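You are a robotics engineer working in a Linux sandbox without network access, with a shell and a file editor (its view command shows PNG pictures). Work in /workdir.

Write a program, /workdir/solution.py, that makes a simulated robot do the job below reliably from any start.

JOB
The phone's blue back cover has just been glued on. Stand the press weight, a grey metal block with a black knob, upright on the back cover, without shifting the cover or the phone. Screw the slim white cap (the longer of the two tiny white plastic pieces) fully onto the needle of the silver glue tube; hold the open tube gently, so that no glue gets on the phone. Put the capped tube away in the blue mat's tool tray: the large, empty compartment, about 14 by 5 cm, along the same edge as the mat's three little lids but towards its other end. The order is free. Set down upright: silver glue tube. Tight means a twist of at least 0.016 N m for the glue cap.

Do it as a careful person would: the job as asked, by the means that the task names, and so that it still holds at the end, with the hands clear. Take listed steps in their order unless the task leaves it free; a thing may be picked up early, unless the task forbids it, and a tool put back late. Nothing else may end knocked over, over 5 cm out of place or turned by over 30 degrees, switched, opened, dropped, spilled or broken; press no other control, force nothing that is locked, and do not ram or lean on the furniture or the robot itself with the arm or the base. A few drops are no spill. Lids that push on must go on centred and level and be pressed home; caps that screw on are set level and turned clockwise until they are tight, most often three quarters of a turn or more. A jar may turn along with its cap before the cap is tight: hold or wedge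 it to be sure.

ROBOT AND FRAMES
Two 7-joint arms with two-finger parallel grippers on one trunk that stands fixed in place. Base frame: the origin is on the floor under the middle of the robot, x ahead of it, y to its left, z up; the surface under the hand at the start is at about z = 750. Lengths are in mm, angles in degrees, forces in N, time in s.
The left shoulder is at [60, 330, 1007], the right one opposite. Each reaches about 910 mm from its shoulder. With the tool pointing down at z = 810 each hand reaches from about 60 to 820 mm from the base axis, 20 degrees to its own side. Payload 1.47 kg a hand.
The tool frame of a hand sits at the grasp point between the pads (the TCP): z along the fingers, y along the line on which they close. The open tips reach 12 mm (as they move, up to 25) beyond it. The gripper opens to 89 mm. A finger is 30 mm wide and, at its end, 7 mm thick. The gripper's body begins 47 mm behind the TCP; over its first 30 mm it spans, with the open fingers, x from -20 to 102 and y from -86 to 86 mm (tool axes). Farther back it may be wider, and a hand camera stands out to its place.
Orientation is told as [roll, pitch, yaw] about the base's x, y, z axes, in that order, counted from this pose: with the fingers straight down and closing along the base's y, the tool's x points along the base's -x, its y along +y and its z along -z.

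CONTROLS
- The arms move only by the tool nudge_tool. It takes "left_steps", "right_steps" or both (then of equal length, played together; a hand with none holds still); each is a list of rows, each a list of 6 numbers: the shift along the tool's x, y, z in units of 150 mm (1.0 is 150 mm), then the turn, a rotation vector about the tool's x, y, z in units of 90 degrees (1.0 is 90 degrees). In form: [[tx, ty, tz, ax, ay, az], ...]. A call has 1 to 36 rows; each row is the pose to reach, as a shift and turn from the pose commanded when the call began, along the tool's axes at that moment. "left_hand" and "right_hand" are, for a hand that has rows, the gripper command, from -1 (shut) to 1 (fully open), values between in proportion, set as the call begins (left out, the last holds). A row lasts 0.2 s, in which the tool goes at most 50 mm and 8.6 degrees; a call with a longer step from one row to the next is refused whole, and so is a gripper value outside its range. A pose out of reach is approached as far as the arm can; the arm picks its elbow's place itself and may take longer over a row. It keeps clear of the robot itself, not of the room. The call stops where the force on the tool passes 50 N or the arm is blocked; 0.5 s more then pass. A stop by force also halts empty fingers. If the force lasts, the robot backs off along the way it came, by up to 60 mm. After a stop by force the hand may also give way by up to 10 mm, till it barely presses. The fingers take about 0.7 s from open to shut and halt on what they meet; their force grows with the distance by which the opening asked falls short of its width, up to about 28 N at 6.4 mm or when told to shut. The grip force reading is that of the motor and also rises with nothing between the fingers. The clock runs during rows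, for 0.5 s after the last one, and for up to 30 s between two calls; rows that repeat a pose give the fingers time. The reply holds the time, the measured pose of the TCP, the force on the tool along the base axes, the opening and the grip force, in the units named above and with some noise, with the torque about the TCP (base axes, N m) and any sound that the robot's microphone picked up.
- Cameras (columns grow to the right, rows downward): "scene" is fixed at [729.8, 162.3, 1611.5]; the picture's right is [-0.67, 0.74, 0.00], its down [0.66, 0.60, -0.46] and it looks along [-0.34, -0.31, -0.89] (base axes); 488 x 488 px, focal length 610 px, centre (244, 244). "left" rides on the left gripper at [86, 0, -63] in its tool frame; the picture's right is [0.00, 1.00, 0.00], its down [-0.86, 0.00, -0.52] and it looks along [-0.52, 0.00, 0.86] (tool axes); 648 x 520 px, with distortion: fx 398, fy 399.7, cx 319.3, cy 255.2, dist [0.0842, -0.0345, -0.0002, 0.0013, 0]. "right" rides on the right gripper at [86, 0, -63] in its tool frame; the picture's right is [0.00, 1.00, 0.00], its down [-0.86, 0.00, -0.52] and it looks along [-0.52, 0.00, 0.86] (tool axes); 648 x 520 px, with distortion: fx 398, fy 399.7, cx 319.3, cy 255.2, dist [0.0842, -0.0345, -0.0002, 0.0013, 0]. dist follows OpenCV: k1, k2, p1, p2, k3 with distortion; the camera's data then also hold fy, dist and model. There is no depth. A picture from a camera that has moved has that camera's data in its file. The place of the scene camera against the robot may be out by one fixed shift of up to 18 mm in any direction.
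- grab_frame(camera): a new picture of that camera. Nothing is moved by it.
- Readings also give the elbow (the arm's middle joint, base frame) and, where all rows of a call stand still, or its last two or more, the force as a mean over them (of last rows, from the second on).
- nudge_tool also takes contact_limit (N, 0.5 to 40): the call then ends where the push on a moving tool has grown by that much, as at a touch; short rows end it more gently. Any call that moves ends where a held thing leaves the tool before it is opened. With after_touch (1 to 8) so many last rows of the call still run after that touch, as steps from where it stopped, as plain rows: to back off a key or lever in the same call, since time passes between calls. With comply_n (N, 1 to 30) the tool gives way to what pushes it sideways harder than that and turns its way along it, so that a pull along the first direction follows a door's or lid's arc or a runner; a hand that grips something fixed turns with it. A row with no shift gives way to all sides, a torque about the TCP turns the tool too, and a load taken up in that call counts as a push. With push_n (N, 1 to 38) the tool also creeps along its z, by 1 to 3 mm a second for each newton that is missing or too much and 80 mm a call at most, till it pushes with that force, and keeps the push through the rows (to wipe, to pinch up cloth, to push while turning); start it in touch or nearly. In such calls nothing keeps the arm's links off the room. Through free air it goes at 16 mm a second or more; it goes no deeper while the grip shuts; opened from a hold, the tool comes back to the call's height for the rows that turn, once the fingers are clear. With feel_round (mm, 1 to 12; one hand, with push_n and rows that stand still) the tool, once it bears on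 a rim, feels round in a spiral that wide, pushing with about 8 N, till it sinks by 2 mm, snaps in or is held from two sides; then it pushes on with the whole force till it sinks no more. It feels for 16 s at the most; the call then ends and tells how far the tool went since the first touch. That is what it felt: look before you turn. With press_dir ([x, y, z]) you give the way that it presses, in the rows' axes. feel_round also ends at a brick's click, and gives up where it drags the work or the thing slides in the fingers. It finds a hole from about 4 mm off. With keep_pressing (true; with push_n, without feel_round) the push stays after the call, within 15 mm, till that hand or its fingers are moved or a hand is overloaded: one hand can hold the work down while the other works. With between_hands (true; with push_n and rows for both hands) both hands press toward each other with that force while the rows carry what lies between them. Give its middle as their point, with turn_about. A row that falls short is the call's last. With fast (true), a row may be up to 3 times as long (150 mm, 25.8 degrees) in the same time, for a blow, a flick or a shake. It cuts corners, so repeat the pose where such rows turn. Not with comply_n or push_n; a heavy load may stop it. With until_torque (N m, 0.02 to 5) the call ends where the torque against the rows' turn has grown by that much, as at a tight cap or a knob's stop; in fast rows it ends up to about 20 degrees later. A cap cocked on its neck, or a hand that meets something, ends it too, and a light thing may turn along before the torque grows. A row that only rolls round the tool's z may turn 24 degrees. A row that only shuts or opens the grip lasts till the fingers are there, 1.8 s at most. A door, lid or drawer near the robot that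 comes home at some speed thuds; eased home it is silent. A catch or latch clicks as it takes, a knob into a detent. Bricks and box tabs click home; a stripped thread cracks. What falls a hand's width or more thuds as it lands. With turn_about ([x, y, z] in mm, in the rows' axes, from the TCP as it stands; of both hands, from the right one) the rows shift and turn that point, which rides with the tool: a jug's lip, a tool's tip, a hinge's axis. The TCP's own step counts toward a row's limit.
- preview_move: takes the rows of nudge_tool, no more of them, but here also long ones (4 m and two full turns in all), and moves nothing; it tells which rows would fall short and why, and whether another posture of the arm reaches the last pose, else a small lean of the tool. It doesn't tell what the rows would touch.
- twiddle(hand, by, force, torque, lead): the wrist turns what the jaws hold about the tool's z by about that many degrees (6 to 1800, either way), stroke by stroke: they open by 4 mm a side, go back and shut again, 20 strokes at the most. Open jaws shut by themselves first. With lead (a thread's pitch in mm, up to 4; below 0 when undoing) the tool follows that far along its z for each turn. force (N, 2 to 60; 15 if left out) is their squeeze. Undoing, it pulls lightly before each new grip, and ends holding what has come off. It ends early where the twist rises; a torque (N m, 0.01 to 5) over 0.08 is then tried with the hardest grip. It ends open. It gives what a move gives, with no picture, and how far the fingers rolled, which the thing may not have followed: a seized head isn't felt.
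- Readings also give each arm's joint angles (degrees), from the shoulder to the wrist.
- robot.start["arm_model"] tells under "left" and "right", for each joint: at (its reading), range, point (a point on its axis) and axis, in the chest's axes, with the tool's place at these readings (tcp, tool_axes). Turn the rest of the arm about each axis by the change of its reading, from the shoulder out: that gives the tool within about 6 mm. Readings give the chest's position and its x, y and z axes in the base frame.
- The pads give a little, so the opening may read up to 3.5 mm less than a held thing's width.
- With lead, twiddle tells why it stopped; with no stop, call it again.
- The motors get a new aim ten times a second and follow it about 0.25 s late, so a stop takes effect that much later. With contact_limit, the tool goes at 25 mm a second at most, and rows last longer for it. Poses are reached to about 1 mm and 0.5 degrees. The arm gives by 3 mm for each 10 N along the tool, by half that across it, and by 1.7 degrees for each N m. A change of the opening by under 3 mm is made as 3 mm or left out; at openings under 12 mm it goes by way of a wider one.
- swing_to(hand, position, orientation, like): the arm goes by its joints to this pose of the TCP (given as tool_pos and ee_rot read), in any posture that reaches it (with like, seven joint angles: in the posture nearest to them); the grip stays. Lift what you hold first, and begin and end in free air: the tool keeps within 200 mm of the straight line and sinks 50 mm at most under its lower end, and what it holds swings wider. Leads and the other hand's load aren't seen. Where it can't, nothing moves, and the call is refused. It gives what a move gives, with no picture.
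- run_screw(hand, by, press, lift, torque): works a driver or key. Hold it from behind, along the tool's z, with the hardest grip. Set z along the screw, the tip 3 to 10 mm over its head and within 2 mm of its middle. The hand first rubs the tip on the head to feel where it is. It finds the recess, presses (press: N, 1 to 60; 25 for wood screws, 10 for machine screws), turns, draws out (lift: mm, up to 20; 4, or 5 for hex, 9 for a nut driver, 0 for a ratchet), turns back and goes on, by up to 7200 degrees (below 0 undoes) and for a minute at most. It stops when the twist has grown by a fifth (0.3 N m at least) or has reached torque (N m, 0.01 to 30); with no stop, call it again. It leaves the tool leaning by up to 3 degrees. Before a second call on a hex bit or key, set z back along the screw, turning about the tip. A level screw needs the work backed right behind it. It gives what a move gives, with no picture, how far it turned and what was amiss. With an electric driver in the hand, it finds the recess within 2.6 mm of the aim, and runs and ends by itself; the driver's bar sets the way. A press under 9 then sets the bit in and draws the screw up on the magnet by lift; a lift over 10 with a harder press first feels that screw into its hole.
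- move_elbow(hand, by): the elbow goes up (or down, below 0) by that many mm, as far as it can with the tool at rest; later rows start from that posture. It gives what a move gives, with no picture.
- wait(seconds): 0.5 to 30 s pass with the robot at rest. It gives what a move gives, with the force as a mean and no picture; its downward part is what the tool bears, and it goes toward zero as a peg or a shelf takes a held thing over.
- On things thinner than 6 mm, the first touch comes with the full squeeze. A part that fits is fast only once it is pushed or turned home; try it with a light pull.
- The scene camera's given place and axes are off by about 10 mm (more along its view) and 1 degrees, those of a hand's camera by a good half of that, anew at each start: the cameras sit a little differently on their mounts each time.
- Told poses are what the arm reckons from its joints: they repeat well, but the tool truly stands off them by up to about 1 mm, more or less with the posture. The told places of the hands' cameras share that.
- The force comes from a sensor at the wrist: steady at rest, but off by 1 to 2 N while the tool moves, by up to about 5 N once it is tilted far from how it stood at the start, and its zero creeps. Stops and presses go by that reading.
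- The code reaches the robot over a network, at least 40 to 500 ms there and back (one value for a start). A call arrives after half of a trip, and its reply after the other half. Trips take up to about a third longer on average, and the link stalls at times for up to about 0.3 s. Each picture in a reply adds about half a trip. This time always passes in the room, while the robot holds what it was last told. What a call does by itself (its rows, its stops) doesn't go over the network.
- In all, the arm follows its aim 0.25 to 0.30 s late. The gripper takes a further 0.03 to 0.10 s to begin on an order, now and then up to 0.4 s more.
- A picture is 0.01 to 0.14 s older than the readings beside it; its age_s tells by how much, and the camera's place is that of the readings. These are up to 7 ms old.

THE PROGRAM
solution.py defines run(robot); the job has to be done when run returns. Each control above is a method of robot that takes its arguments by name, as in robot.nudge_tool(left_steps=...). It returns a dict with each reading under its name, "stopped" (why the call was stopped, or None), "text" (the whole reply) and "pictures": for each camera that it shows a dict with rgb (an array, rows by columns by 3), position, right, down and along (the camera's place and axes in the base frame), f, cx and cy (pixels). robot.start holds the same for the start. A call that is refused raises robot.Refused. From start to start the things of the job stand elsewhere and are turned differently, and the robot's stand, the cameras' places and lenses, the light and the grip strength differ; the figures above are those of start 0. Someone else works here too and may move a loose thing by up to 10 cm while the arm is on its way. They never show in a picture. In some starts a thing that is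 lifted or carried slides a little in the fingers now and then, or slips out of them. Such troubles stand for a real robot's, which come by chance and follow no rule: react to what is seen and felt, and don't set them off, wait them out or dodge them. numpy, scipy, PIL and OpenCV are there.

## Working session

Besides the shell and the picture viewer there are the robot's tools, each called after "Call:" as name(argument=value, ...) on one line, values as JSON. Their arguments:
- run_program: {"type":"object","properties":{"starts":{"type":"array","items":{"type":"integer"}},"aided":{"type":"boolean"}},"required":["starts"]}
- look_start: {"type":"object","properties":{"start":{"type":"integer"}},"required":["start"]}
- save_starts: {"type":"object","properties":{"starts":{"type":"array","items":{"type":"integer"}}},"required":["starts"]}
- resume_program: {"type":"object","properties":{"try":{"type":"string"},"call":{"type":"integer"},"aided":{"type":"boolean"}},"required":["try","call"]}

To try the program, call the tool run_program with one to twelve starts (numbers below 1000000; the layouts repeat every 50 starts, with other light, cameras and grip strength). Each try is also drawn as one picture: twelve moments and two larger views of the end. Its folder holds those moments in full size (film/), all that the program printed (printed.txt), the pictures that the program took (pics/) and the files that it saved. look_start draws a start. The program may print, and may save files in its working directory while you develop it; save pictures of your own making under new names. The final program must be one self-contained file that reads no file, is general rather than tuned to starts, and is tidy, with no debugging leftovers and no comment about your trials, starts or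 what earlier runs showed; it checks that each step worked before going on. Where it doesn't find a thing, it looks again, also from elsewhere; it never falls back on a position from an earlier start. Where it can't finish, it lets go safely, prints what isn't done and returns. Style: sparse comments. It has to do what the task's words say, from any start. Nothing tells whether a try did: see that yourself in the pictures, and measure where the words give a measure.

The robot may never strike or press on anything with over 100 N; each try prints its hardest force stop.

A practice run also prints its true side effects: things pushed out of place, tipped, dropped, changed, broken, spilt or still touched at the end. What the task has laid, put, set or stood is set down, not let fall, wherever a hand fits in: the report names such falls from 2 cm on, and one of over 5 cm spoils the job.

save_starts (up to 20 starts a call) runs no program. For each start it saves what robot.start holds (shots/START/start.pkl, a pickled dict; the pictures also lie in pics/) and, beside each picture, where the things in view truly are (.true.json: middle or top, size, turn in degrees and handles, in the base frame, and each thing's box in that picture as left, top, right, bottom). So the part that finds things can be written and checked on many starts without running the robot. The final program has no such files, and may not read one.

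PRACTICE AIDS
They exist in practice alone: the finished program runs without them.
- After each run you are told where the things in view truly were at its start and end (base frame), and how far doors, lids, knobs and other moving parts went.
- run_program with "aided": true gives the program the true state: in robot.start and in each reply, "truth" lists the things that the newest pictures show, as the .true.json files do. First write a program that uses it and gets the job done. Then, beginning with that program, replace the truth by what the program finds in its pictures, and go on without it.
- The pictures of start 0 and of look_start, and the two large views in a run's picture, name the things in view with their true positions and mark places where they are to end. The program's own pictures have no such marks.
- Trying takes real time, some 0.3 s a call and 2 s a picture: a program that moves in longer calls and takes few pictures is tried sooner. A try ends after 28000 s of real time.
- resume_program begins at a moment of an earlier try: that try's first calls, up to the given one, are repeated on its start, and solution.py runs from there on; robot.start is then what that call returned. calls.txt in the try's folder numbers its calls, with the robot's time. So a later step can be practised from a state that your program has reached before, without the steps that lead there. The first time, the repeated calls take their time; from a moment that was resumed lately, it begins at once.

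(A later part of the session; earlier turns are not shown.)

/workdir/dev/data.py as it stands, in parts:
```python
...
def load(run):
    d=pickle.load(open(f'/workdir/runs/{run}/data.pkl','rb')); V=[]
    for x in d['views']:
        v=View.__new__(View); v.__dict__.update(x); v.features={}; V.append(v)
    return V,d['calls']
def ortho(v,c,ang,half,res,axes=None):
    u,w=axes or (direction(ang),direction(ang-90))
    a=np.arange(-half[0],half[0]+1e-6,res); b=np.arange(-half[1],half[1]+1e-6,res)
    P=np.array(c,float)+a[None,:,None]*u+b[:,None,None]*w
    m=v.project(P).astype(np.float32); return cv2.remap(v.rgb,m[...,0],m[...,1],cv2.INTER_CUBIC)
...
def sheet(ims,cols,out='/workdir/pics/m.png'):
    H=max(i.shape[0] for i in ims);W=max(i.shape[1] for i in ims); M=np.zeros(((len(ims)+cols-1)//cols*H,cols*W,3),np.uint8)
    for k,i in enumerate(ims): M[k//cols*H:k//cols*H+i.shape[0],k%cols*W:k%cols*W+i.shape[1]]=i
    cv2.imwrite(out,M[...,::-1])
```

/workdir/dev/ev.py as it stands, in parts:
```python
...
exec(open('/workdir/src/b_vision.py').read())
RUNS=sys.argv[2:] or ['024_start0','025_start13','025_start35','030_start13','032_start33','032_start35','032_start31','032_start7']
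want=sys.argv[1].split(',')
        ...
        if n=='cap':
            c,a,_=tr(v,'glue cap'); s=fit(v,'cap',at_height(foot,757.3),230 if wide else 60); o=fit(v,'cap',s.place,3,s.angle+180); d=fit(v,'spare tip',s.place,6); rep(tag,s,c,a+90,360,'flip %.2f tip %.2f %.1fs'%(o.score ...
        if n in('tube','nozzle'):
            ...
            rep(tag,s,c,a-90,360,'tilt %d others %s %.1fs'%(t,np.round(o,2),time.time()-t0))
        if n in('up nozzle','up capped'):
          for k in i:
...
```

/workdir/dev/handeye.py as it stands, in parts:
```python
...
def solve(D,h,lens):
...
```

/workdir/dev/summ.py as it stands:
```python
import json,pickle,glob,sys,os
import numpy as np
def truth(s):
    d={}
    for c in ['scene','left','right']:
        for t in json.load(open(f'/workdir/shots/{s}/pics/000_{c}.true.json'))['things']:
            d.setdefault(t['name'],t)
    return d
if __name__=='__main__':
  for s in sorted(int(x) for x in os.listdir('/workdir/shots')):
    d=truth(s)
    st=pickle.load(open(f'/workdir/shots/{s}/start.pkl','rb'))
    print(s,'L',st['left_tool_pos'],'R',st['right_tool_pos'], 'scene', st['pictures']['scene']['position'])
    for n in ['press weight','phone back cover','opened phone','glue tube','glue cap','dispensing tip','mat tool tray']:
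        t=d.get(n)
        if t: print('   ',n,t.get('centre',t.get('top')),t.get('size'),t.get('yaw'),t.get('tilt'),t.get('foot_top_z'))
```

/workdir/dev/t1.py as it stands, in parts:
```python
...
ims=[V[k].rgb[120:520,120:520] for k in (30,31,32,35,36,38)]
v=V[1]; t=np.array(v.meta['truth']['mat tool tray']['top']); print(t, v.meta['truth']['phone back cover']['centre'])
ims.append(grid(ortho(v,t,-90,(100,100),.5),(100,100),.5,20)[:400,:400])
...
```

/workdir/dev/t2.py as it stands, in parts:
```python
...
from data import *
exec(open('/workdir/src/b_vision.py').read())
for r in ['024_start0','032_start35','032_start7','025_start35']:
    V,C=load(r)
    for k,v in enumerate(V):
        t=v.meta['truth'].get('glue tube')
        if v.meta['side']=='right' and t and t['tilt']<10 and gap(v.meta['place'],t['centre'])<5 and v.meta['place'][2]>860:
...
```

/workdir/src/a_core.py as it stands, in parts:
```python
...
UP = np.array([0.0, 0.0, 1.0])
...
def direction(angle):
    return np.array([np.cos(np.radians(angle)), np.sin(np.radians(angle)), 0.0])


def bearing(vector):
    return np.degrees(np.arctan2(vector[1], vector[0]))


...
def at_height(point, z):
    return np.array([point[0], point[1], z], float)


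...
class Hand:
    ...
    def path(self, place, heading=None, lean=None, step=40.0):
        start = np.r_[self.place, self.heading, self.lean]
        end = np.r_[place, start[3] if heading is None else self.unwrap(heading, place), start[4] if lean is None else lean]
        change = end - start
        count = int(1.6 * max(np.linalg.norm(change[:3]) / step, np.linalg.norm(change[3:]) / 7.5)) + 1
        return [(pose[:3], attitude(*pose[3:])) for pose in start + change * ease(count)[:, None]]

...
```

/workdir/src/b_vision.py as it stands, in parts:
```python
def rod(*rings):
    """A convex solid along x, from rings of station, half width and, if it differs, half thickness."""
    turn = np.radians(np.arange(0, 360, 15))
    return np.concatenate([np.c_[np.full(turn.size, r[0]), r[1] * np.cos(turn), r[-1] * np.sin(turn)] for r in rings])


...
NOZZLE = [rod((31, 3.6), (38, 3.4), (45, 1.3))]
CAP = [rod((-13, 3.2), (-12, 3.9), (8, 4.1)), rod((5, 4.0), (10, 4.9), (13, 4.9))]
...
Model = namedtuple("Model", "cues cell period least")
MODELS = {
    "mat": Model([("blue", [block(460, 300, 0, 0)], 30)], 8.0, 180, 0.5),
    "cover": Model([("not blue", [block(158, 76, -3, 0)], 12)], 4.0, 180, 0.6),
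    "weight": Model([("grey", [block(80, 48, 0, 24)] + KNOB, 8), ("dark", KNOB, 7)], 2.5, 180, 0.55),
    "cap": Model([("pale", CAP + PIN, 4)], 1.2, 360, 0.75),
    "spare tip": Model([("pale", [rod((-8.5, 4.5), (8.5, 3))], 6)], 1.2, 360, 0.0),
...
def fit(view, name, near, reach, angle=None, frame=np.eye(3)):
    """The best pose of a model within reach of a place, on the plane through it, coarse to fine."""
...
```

```bash
cd /workdir; cat > dev/t3.py <<'E'
import sys; sys.path.insert(0,'dev')
from data import *
exec(open('/workdir/src/b_vision.py').read())
MODELS['nozzle']=Model([('purple',[NOZZLE[0]-[38,0,0]],3.5)],0.6,360,.5)
MODELS['whole']=Model([('light',[c-[13,0,0] for c in CAP],3)],0.6,360,.5)
MODELS['low']=Model([('light',[rod((-11,4),(-8,4)),CAP[1]-[13,0,0]],3)],0.6,360,.5)
def sight(view,name,near,reach,angle):
    t=direction(bearing(view.origin-near)); return fit(view,name,near,reach,angle,np.array([np.cross(UP,t),UP,t]).T)
def cross(views,places):
    N=np.array([direction(bearing(p-v.origin)+90)[:2] for v,p in zip(views,places)])
    return np.linalg.solve(N,[n@p[:2] for n,p in zip(N,places)])
ims=[]
for r in ['024_start0','025_start13','025_start35','030_start13','032_start33','032_start35','032_start31','032_start7']:
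    V,C=load(r)
    for n,i,near in C:
        if n=='up nozzle' and len(i)==2:
            vs=[V[k] for k in i]; T=vs[1].meta['truth']; c=at_height(T['glue tube']['centre'],844); cap=np.array(T['glue cap']['centre'])-13*UP
            s=[sight(v,'nozzle',c,12,90) for v in vs]; p=cross(vs,[x.place for x in s])
            out='%s noz %s z %s sc %s a %s'%(r[4:],(p-c[:2]).round(1),[round(x.place[2]-844,1) for x in s],[round(x.score,2) for x in s],[int(x.angle) for x in s])
            for m in('whole','low'):
                w=sight(vs[1],m,cap,10,-90); out+=' | %s dx %.1f dz %.1f a %d sc %.2f'%(m,(w.place-cap)[0],(w.place-cap)[2],w.angle+90,w.score)
            print(out.replace('np.float64',''),'t',T['glue cap']['tilt'],'ly %.1f'%(vs[0].meta['place'][1]-cap[1]))
            t=direction(bearing(vs[1].origin-cap)); ims.append(ortho(vs[1],cap,0,(20,45),0.2,(np.cross(UP,t),-UP)))
        if n=='cap' and near is None:
            v=V[i[0]]; d=np.array(v.meta['truth']['phone back cover']['centre'])+[109,126,-5]; print('   decoy as cap %.2f'%fit(v,'cap',d,15).score, 'close %.2f'%fit(V[[c for c in C if c[0]=='cap'][1][1][0]],'cap',d,15).score)
sheet(ims,8)
E
python3 dev/t3.py
```

```text
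   decoy as cap 0.63 close 0.62
start0 noz [-0.7  1.1] z [(0.4), (-1.0)] sc [0.77, 0.81] a [90, 91] | whole dx -2.2 dz -12.1 a -5 sc 0.44 | low dx -0.8 dz -5.8 a 1 sc 0.59 t 2 ly 0.0
start0 noz [-0.7  0.9] z [(0.7), (-1.1)] sc [0.76, 0.81] a [90, 91] | whole dx -0.7 dz -5.9 a -8 sc 0.44 | low dx -0.2 dz -5.6 a 1 sc 0.61 t 2 ly 0.3
start0 noz [-0.6  0.7] z [(0.5), (-1.2)] sc [0.78, 0.81] a [90, 91] | whole dx -4.9 dz -8.1 a -22 sc 0.45 | low dx -0.1 dz -5.5 a 1 sc 0.60 t 2 ly 0.7
   decoy as cap 0.63 close 0.62
start13 noz [13.  15.4] z [(-14.5), (-4.3)] sc [0.0, 0.0] a [68, 102] | whole dx 1.4 dz -1.0 a -8 sc 0.55 | low dx 1.5 dz -0.9 a -5 sc 0.57 t 3 ly 1.0
start13 noz [-13.2  -7.4] z [(4.7), (0.8)] sc [0.0, 0.0] a [88, 81] | whole dx 1.8 dz -1.2 a -7 sc 0.57 | low dx 2.0 dz -0.8 a -2 sc 0.59 t 3 ly 0.9
start13 noz [12.  15.2] z [(-14.5), (-1.9)] sc [0.0, 0.0] a [68, 102] | whole dx 1.7 dz -1.3 a -7 sc 0.56 | low dx 1.8 dz -1.1 a -5 sc 0.59 t 3 ly 0.1
   decoy as cap 0.66 close 0.77
start35 noz [ 7.5 15.3] z [(-14.5), (-0.1)] sc [0.0, 0.0] a [68, 79] | whole dx -0.2 dz -0.4 a -12 sc 0.57 | low dx 0.4 dz -0.3 a 1 sc 0.65 t 2 ly -0.9
start35 noz [ 7.7 15.2] z [(-14.5), (-5.2)] sc [0.0, 0.0] a [68, 80] | whole dx -0.2 dz -0.5 a -11 sc 0.61 | low dx 0.4 dz -0.4 a -2 sc 0.67 t 1 ly -0.7
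   decoy as cap 0.63 close 0.60
start13 noz [-0.2 -0. ] z [(-0.1), (-1.9)] sc [0.76, 0.81] a [90, 90] | whole dx -1.1 dz -0.9 a -3 sc 0.61 | low dx -1.2 dz -1.3 a -5 sc 0.71 t 4 ly 0.0
   decoy as cap 0.65 close 0.60
start33 noz [-0.1 -1.3] z [(-0.1), (-1.5)] sc [0.84, 0.86] a [90, 90] | whole dx 4.6 dz -10.3 a 8 sc 0.39 | low dx 2.7 dz -1.5 a -6 sc 0.52 t 0 ly -1.0
start33 noz [-0.1 -1.2] z [(0.1), (-1.6)] sc [0.85, 0.86] a [90, 90] | whole dx 5.6 dz -9.8 a 10 sc 0.38 | low dx 2.7 dz -1.4 a -6 sc 0.50 t 0 ly -0.5
   decoy as cap 0.66 close 0.61
start35 noz [ 0.3 -0.1] z [(-0.1), (-1.2)] sc [0.8, 0.87] a [90, 90] | whole dx 0.4 dz -0.9 a -3 sc 0.43 | low dx 3.5 dz -1.7 a 6 sc 0.49 t 0 ly -1.1
   decoy as cap 0.66 close 0.62
start31 noz [0.3 0.6] z [(-1.0), (-2.5)] sc [0.78, 0.83] a [89, 89] | whole dx -3.1 dz -12.7 a -21 sc 0.36 | low dx -0.7 dz -6.1 a -22 sc 0.54 t 2 ly 0.8
start31 noz [0.3 0.8] z [(-0.9), (-2.5)] sc [0.8, 0.83] a [90, 90] | whole dx 5.6 dz 12.7 a 12 sc 0.35 | low dx 4.3 dz -0.7 a 17 sc 0.49 t 2 ly 1.5
   decoy as cap 0.65 close 0.62
start7 noz [-0.5  0. ] z [(-0.9), (-2.0)] sc [0.72, 0.81] a [90, 90] | whole dx 3.5 dz 0.0 a 7 sc 0.46 | low dx 4.0 dz -2.5 a 16 sc 0.54 t 0 ly -0.1
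```

View /workdir/pics/m.png

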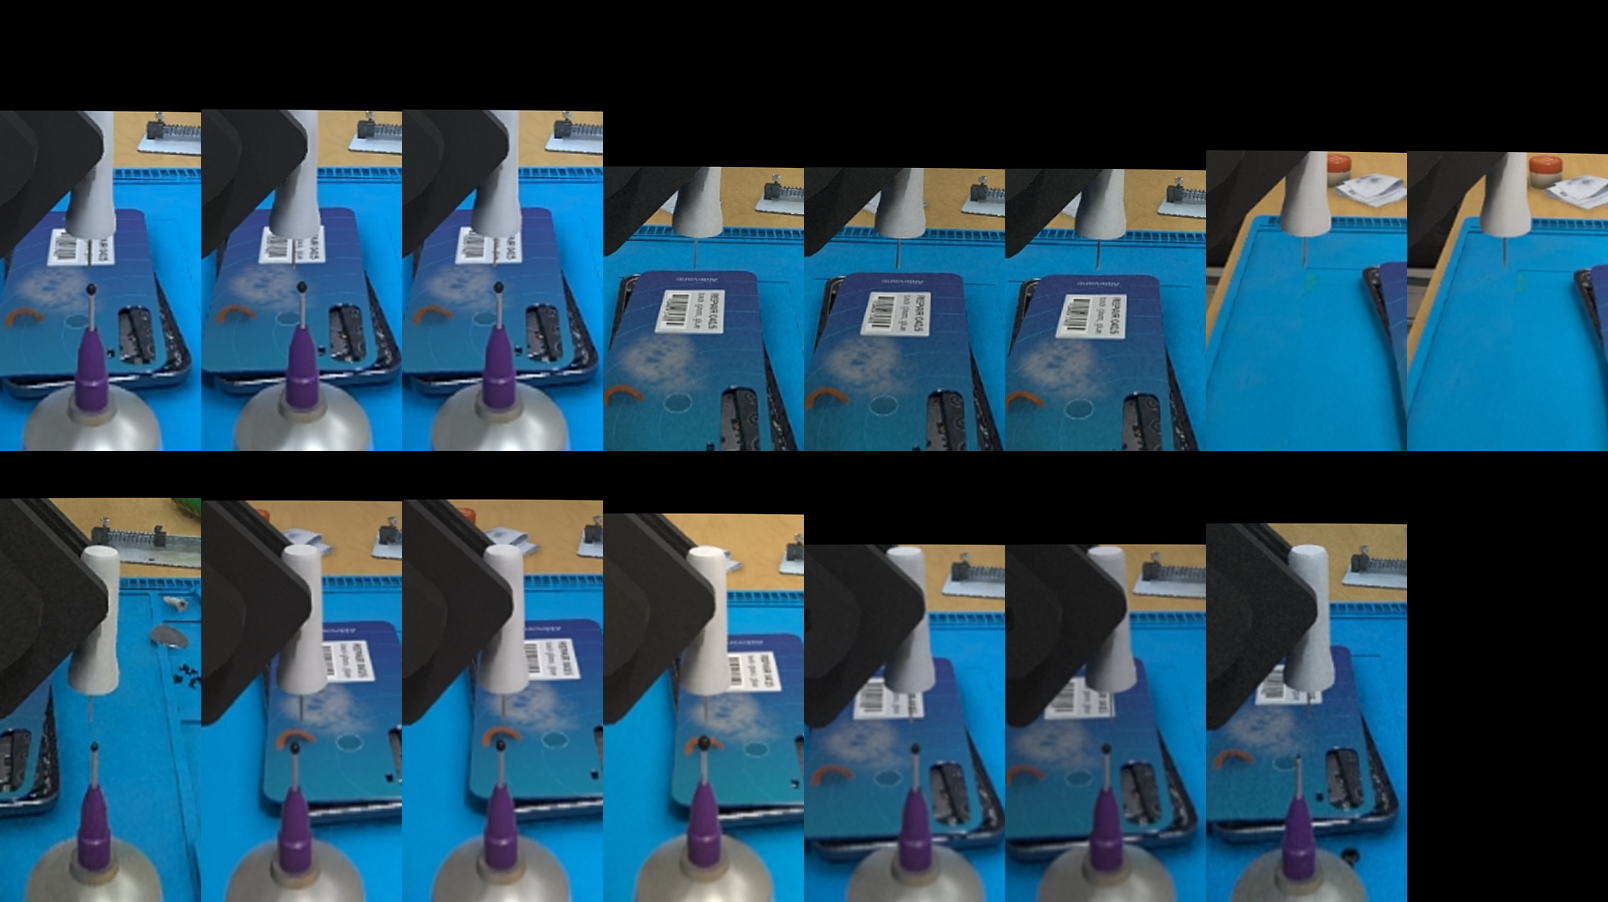

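```bash
cd /workdir; cat > dev/t4.py <<'E'
import sys; sys.path.insert(0,'dev')
from data import *
from summ import truth
print(sorted(set((tuple(truth(s)[n]['foot_top_z']),n) for s in range(40) for n in('press weight','glue tube','phone back cover') if n in truth(s))))
ims=[]
for r,ks in (('032_start35',(5,6,7)),('032_start33',(7,8,12)),('030_start13',(25,31))):
    V,C=load(r)
    for k in ks: ims.append(V[k].rgb[120:520,120:520]); print(r,k,V[k].meta['truth']['glue tube'])
sheet(ims,4)
E
python3 dev/t4.py
```

```text
[((750.0, 802.0), 'press weight'), ((753.0, 780.0), 'glue tube'), ((760.0, 763.0), 'phone back cover')]
032_start35 5 {'name': 'glue tube', 'centre': [551.0, -62.0, 766.0], 'size': [42.0, 27.0, 106.0], 'yaw': 171.0, 'tilt': 90, 'foot_top_z': [753.0, 780.0]}
032_start35 6 {'name': 'glue tube', 'centre': [510.0, -127.0, 813.0], 'size': [42.0, 27.0, 106.0], 'yaw': -180.0, 'tilt': 0, 'foot_top_z': [760.0, 866.0]}
032_start35 7 {'name': 'glue tube', 'centre': [510.0, -127.0, 806.0], 'size': [42.0, 27.0, 106.0], 'yaw': -180.0, 'tilt': 0, 'foot_top_z': [753.0, 859.0]}
032_start33 7 {'name': 'glue tube', 'centre': [505.0, -201.0, 766.0], 'size': [42.0, 27.0, 106.0], 'yaw': -173.0, 'tilt': 90, 'foot_top_z': [753.0, 780.0]}
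032_start33 8 {'name': 'glue tube', 'centre': [505.0, -198.0, 766.0], 'size': [42.0, 27.0, 106.0], 'yaw': -173.0, 'tilt': 90, 'foot_top_z': [753.0, 780.0]}
032_start33 12 {'name': 'glue tube', 'centre': [509.0, -226.0, 811.0], 'size': [42.0, 27.0, 106.0], 'yaw': -180.0, 'tilt': 1, 'foot_top_z': [758.0, 865.0]}
030_start13 25 {'name': 'glue tube', 'centre': [426.0, -219.0, 762.0], 'size': [42.0, 27.0, 106.0], 'yaw': 160.0, 'tilt': 78, 'foot_top_z': [738.0, 786.0]}
030_start13 31 {'name': 'glue tube', 'centre': [426.0, -219.0, 762.0], 'size': [42.0, 27.0, 106.0], 'yaw': 160.0, 'tilt': 78, 'foot_top_z': [738.0, 786.0]}
```

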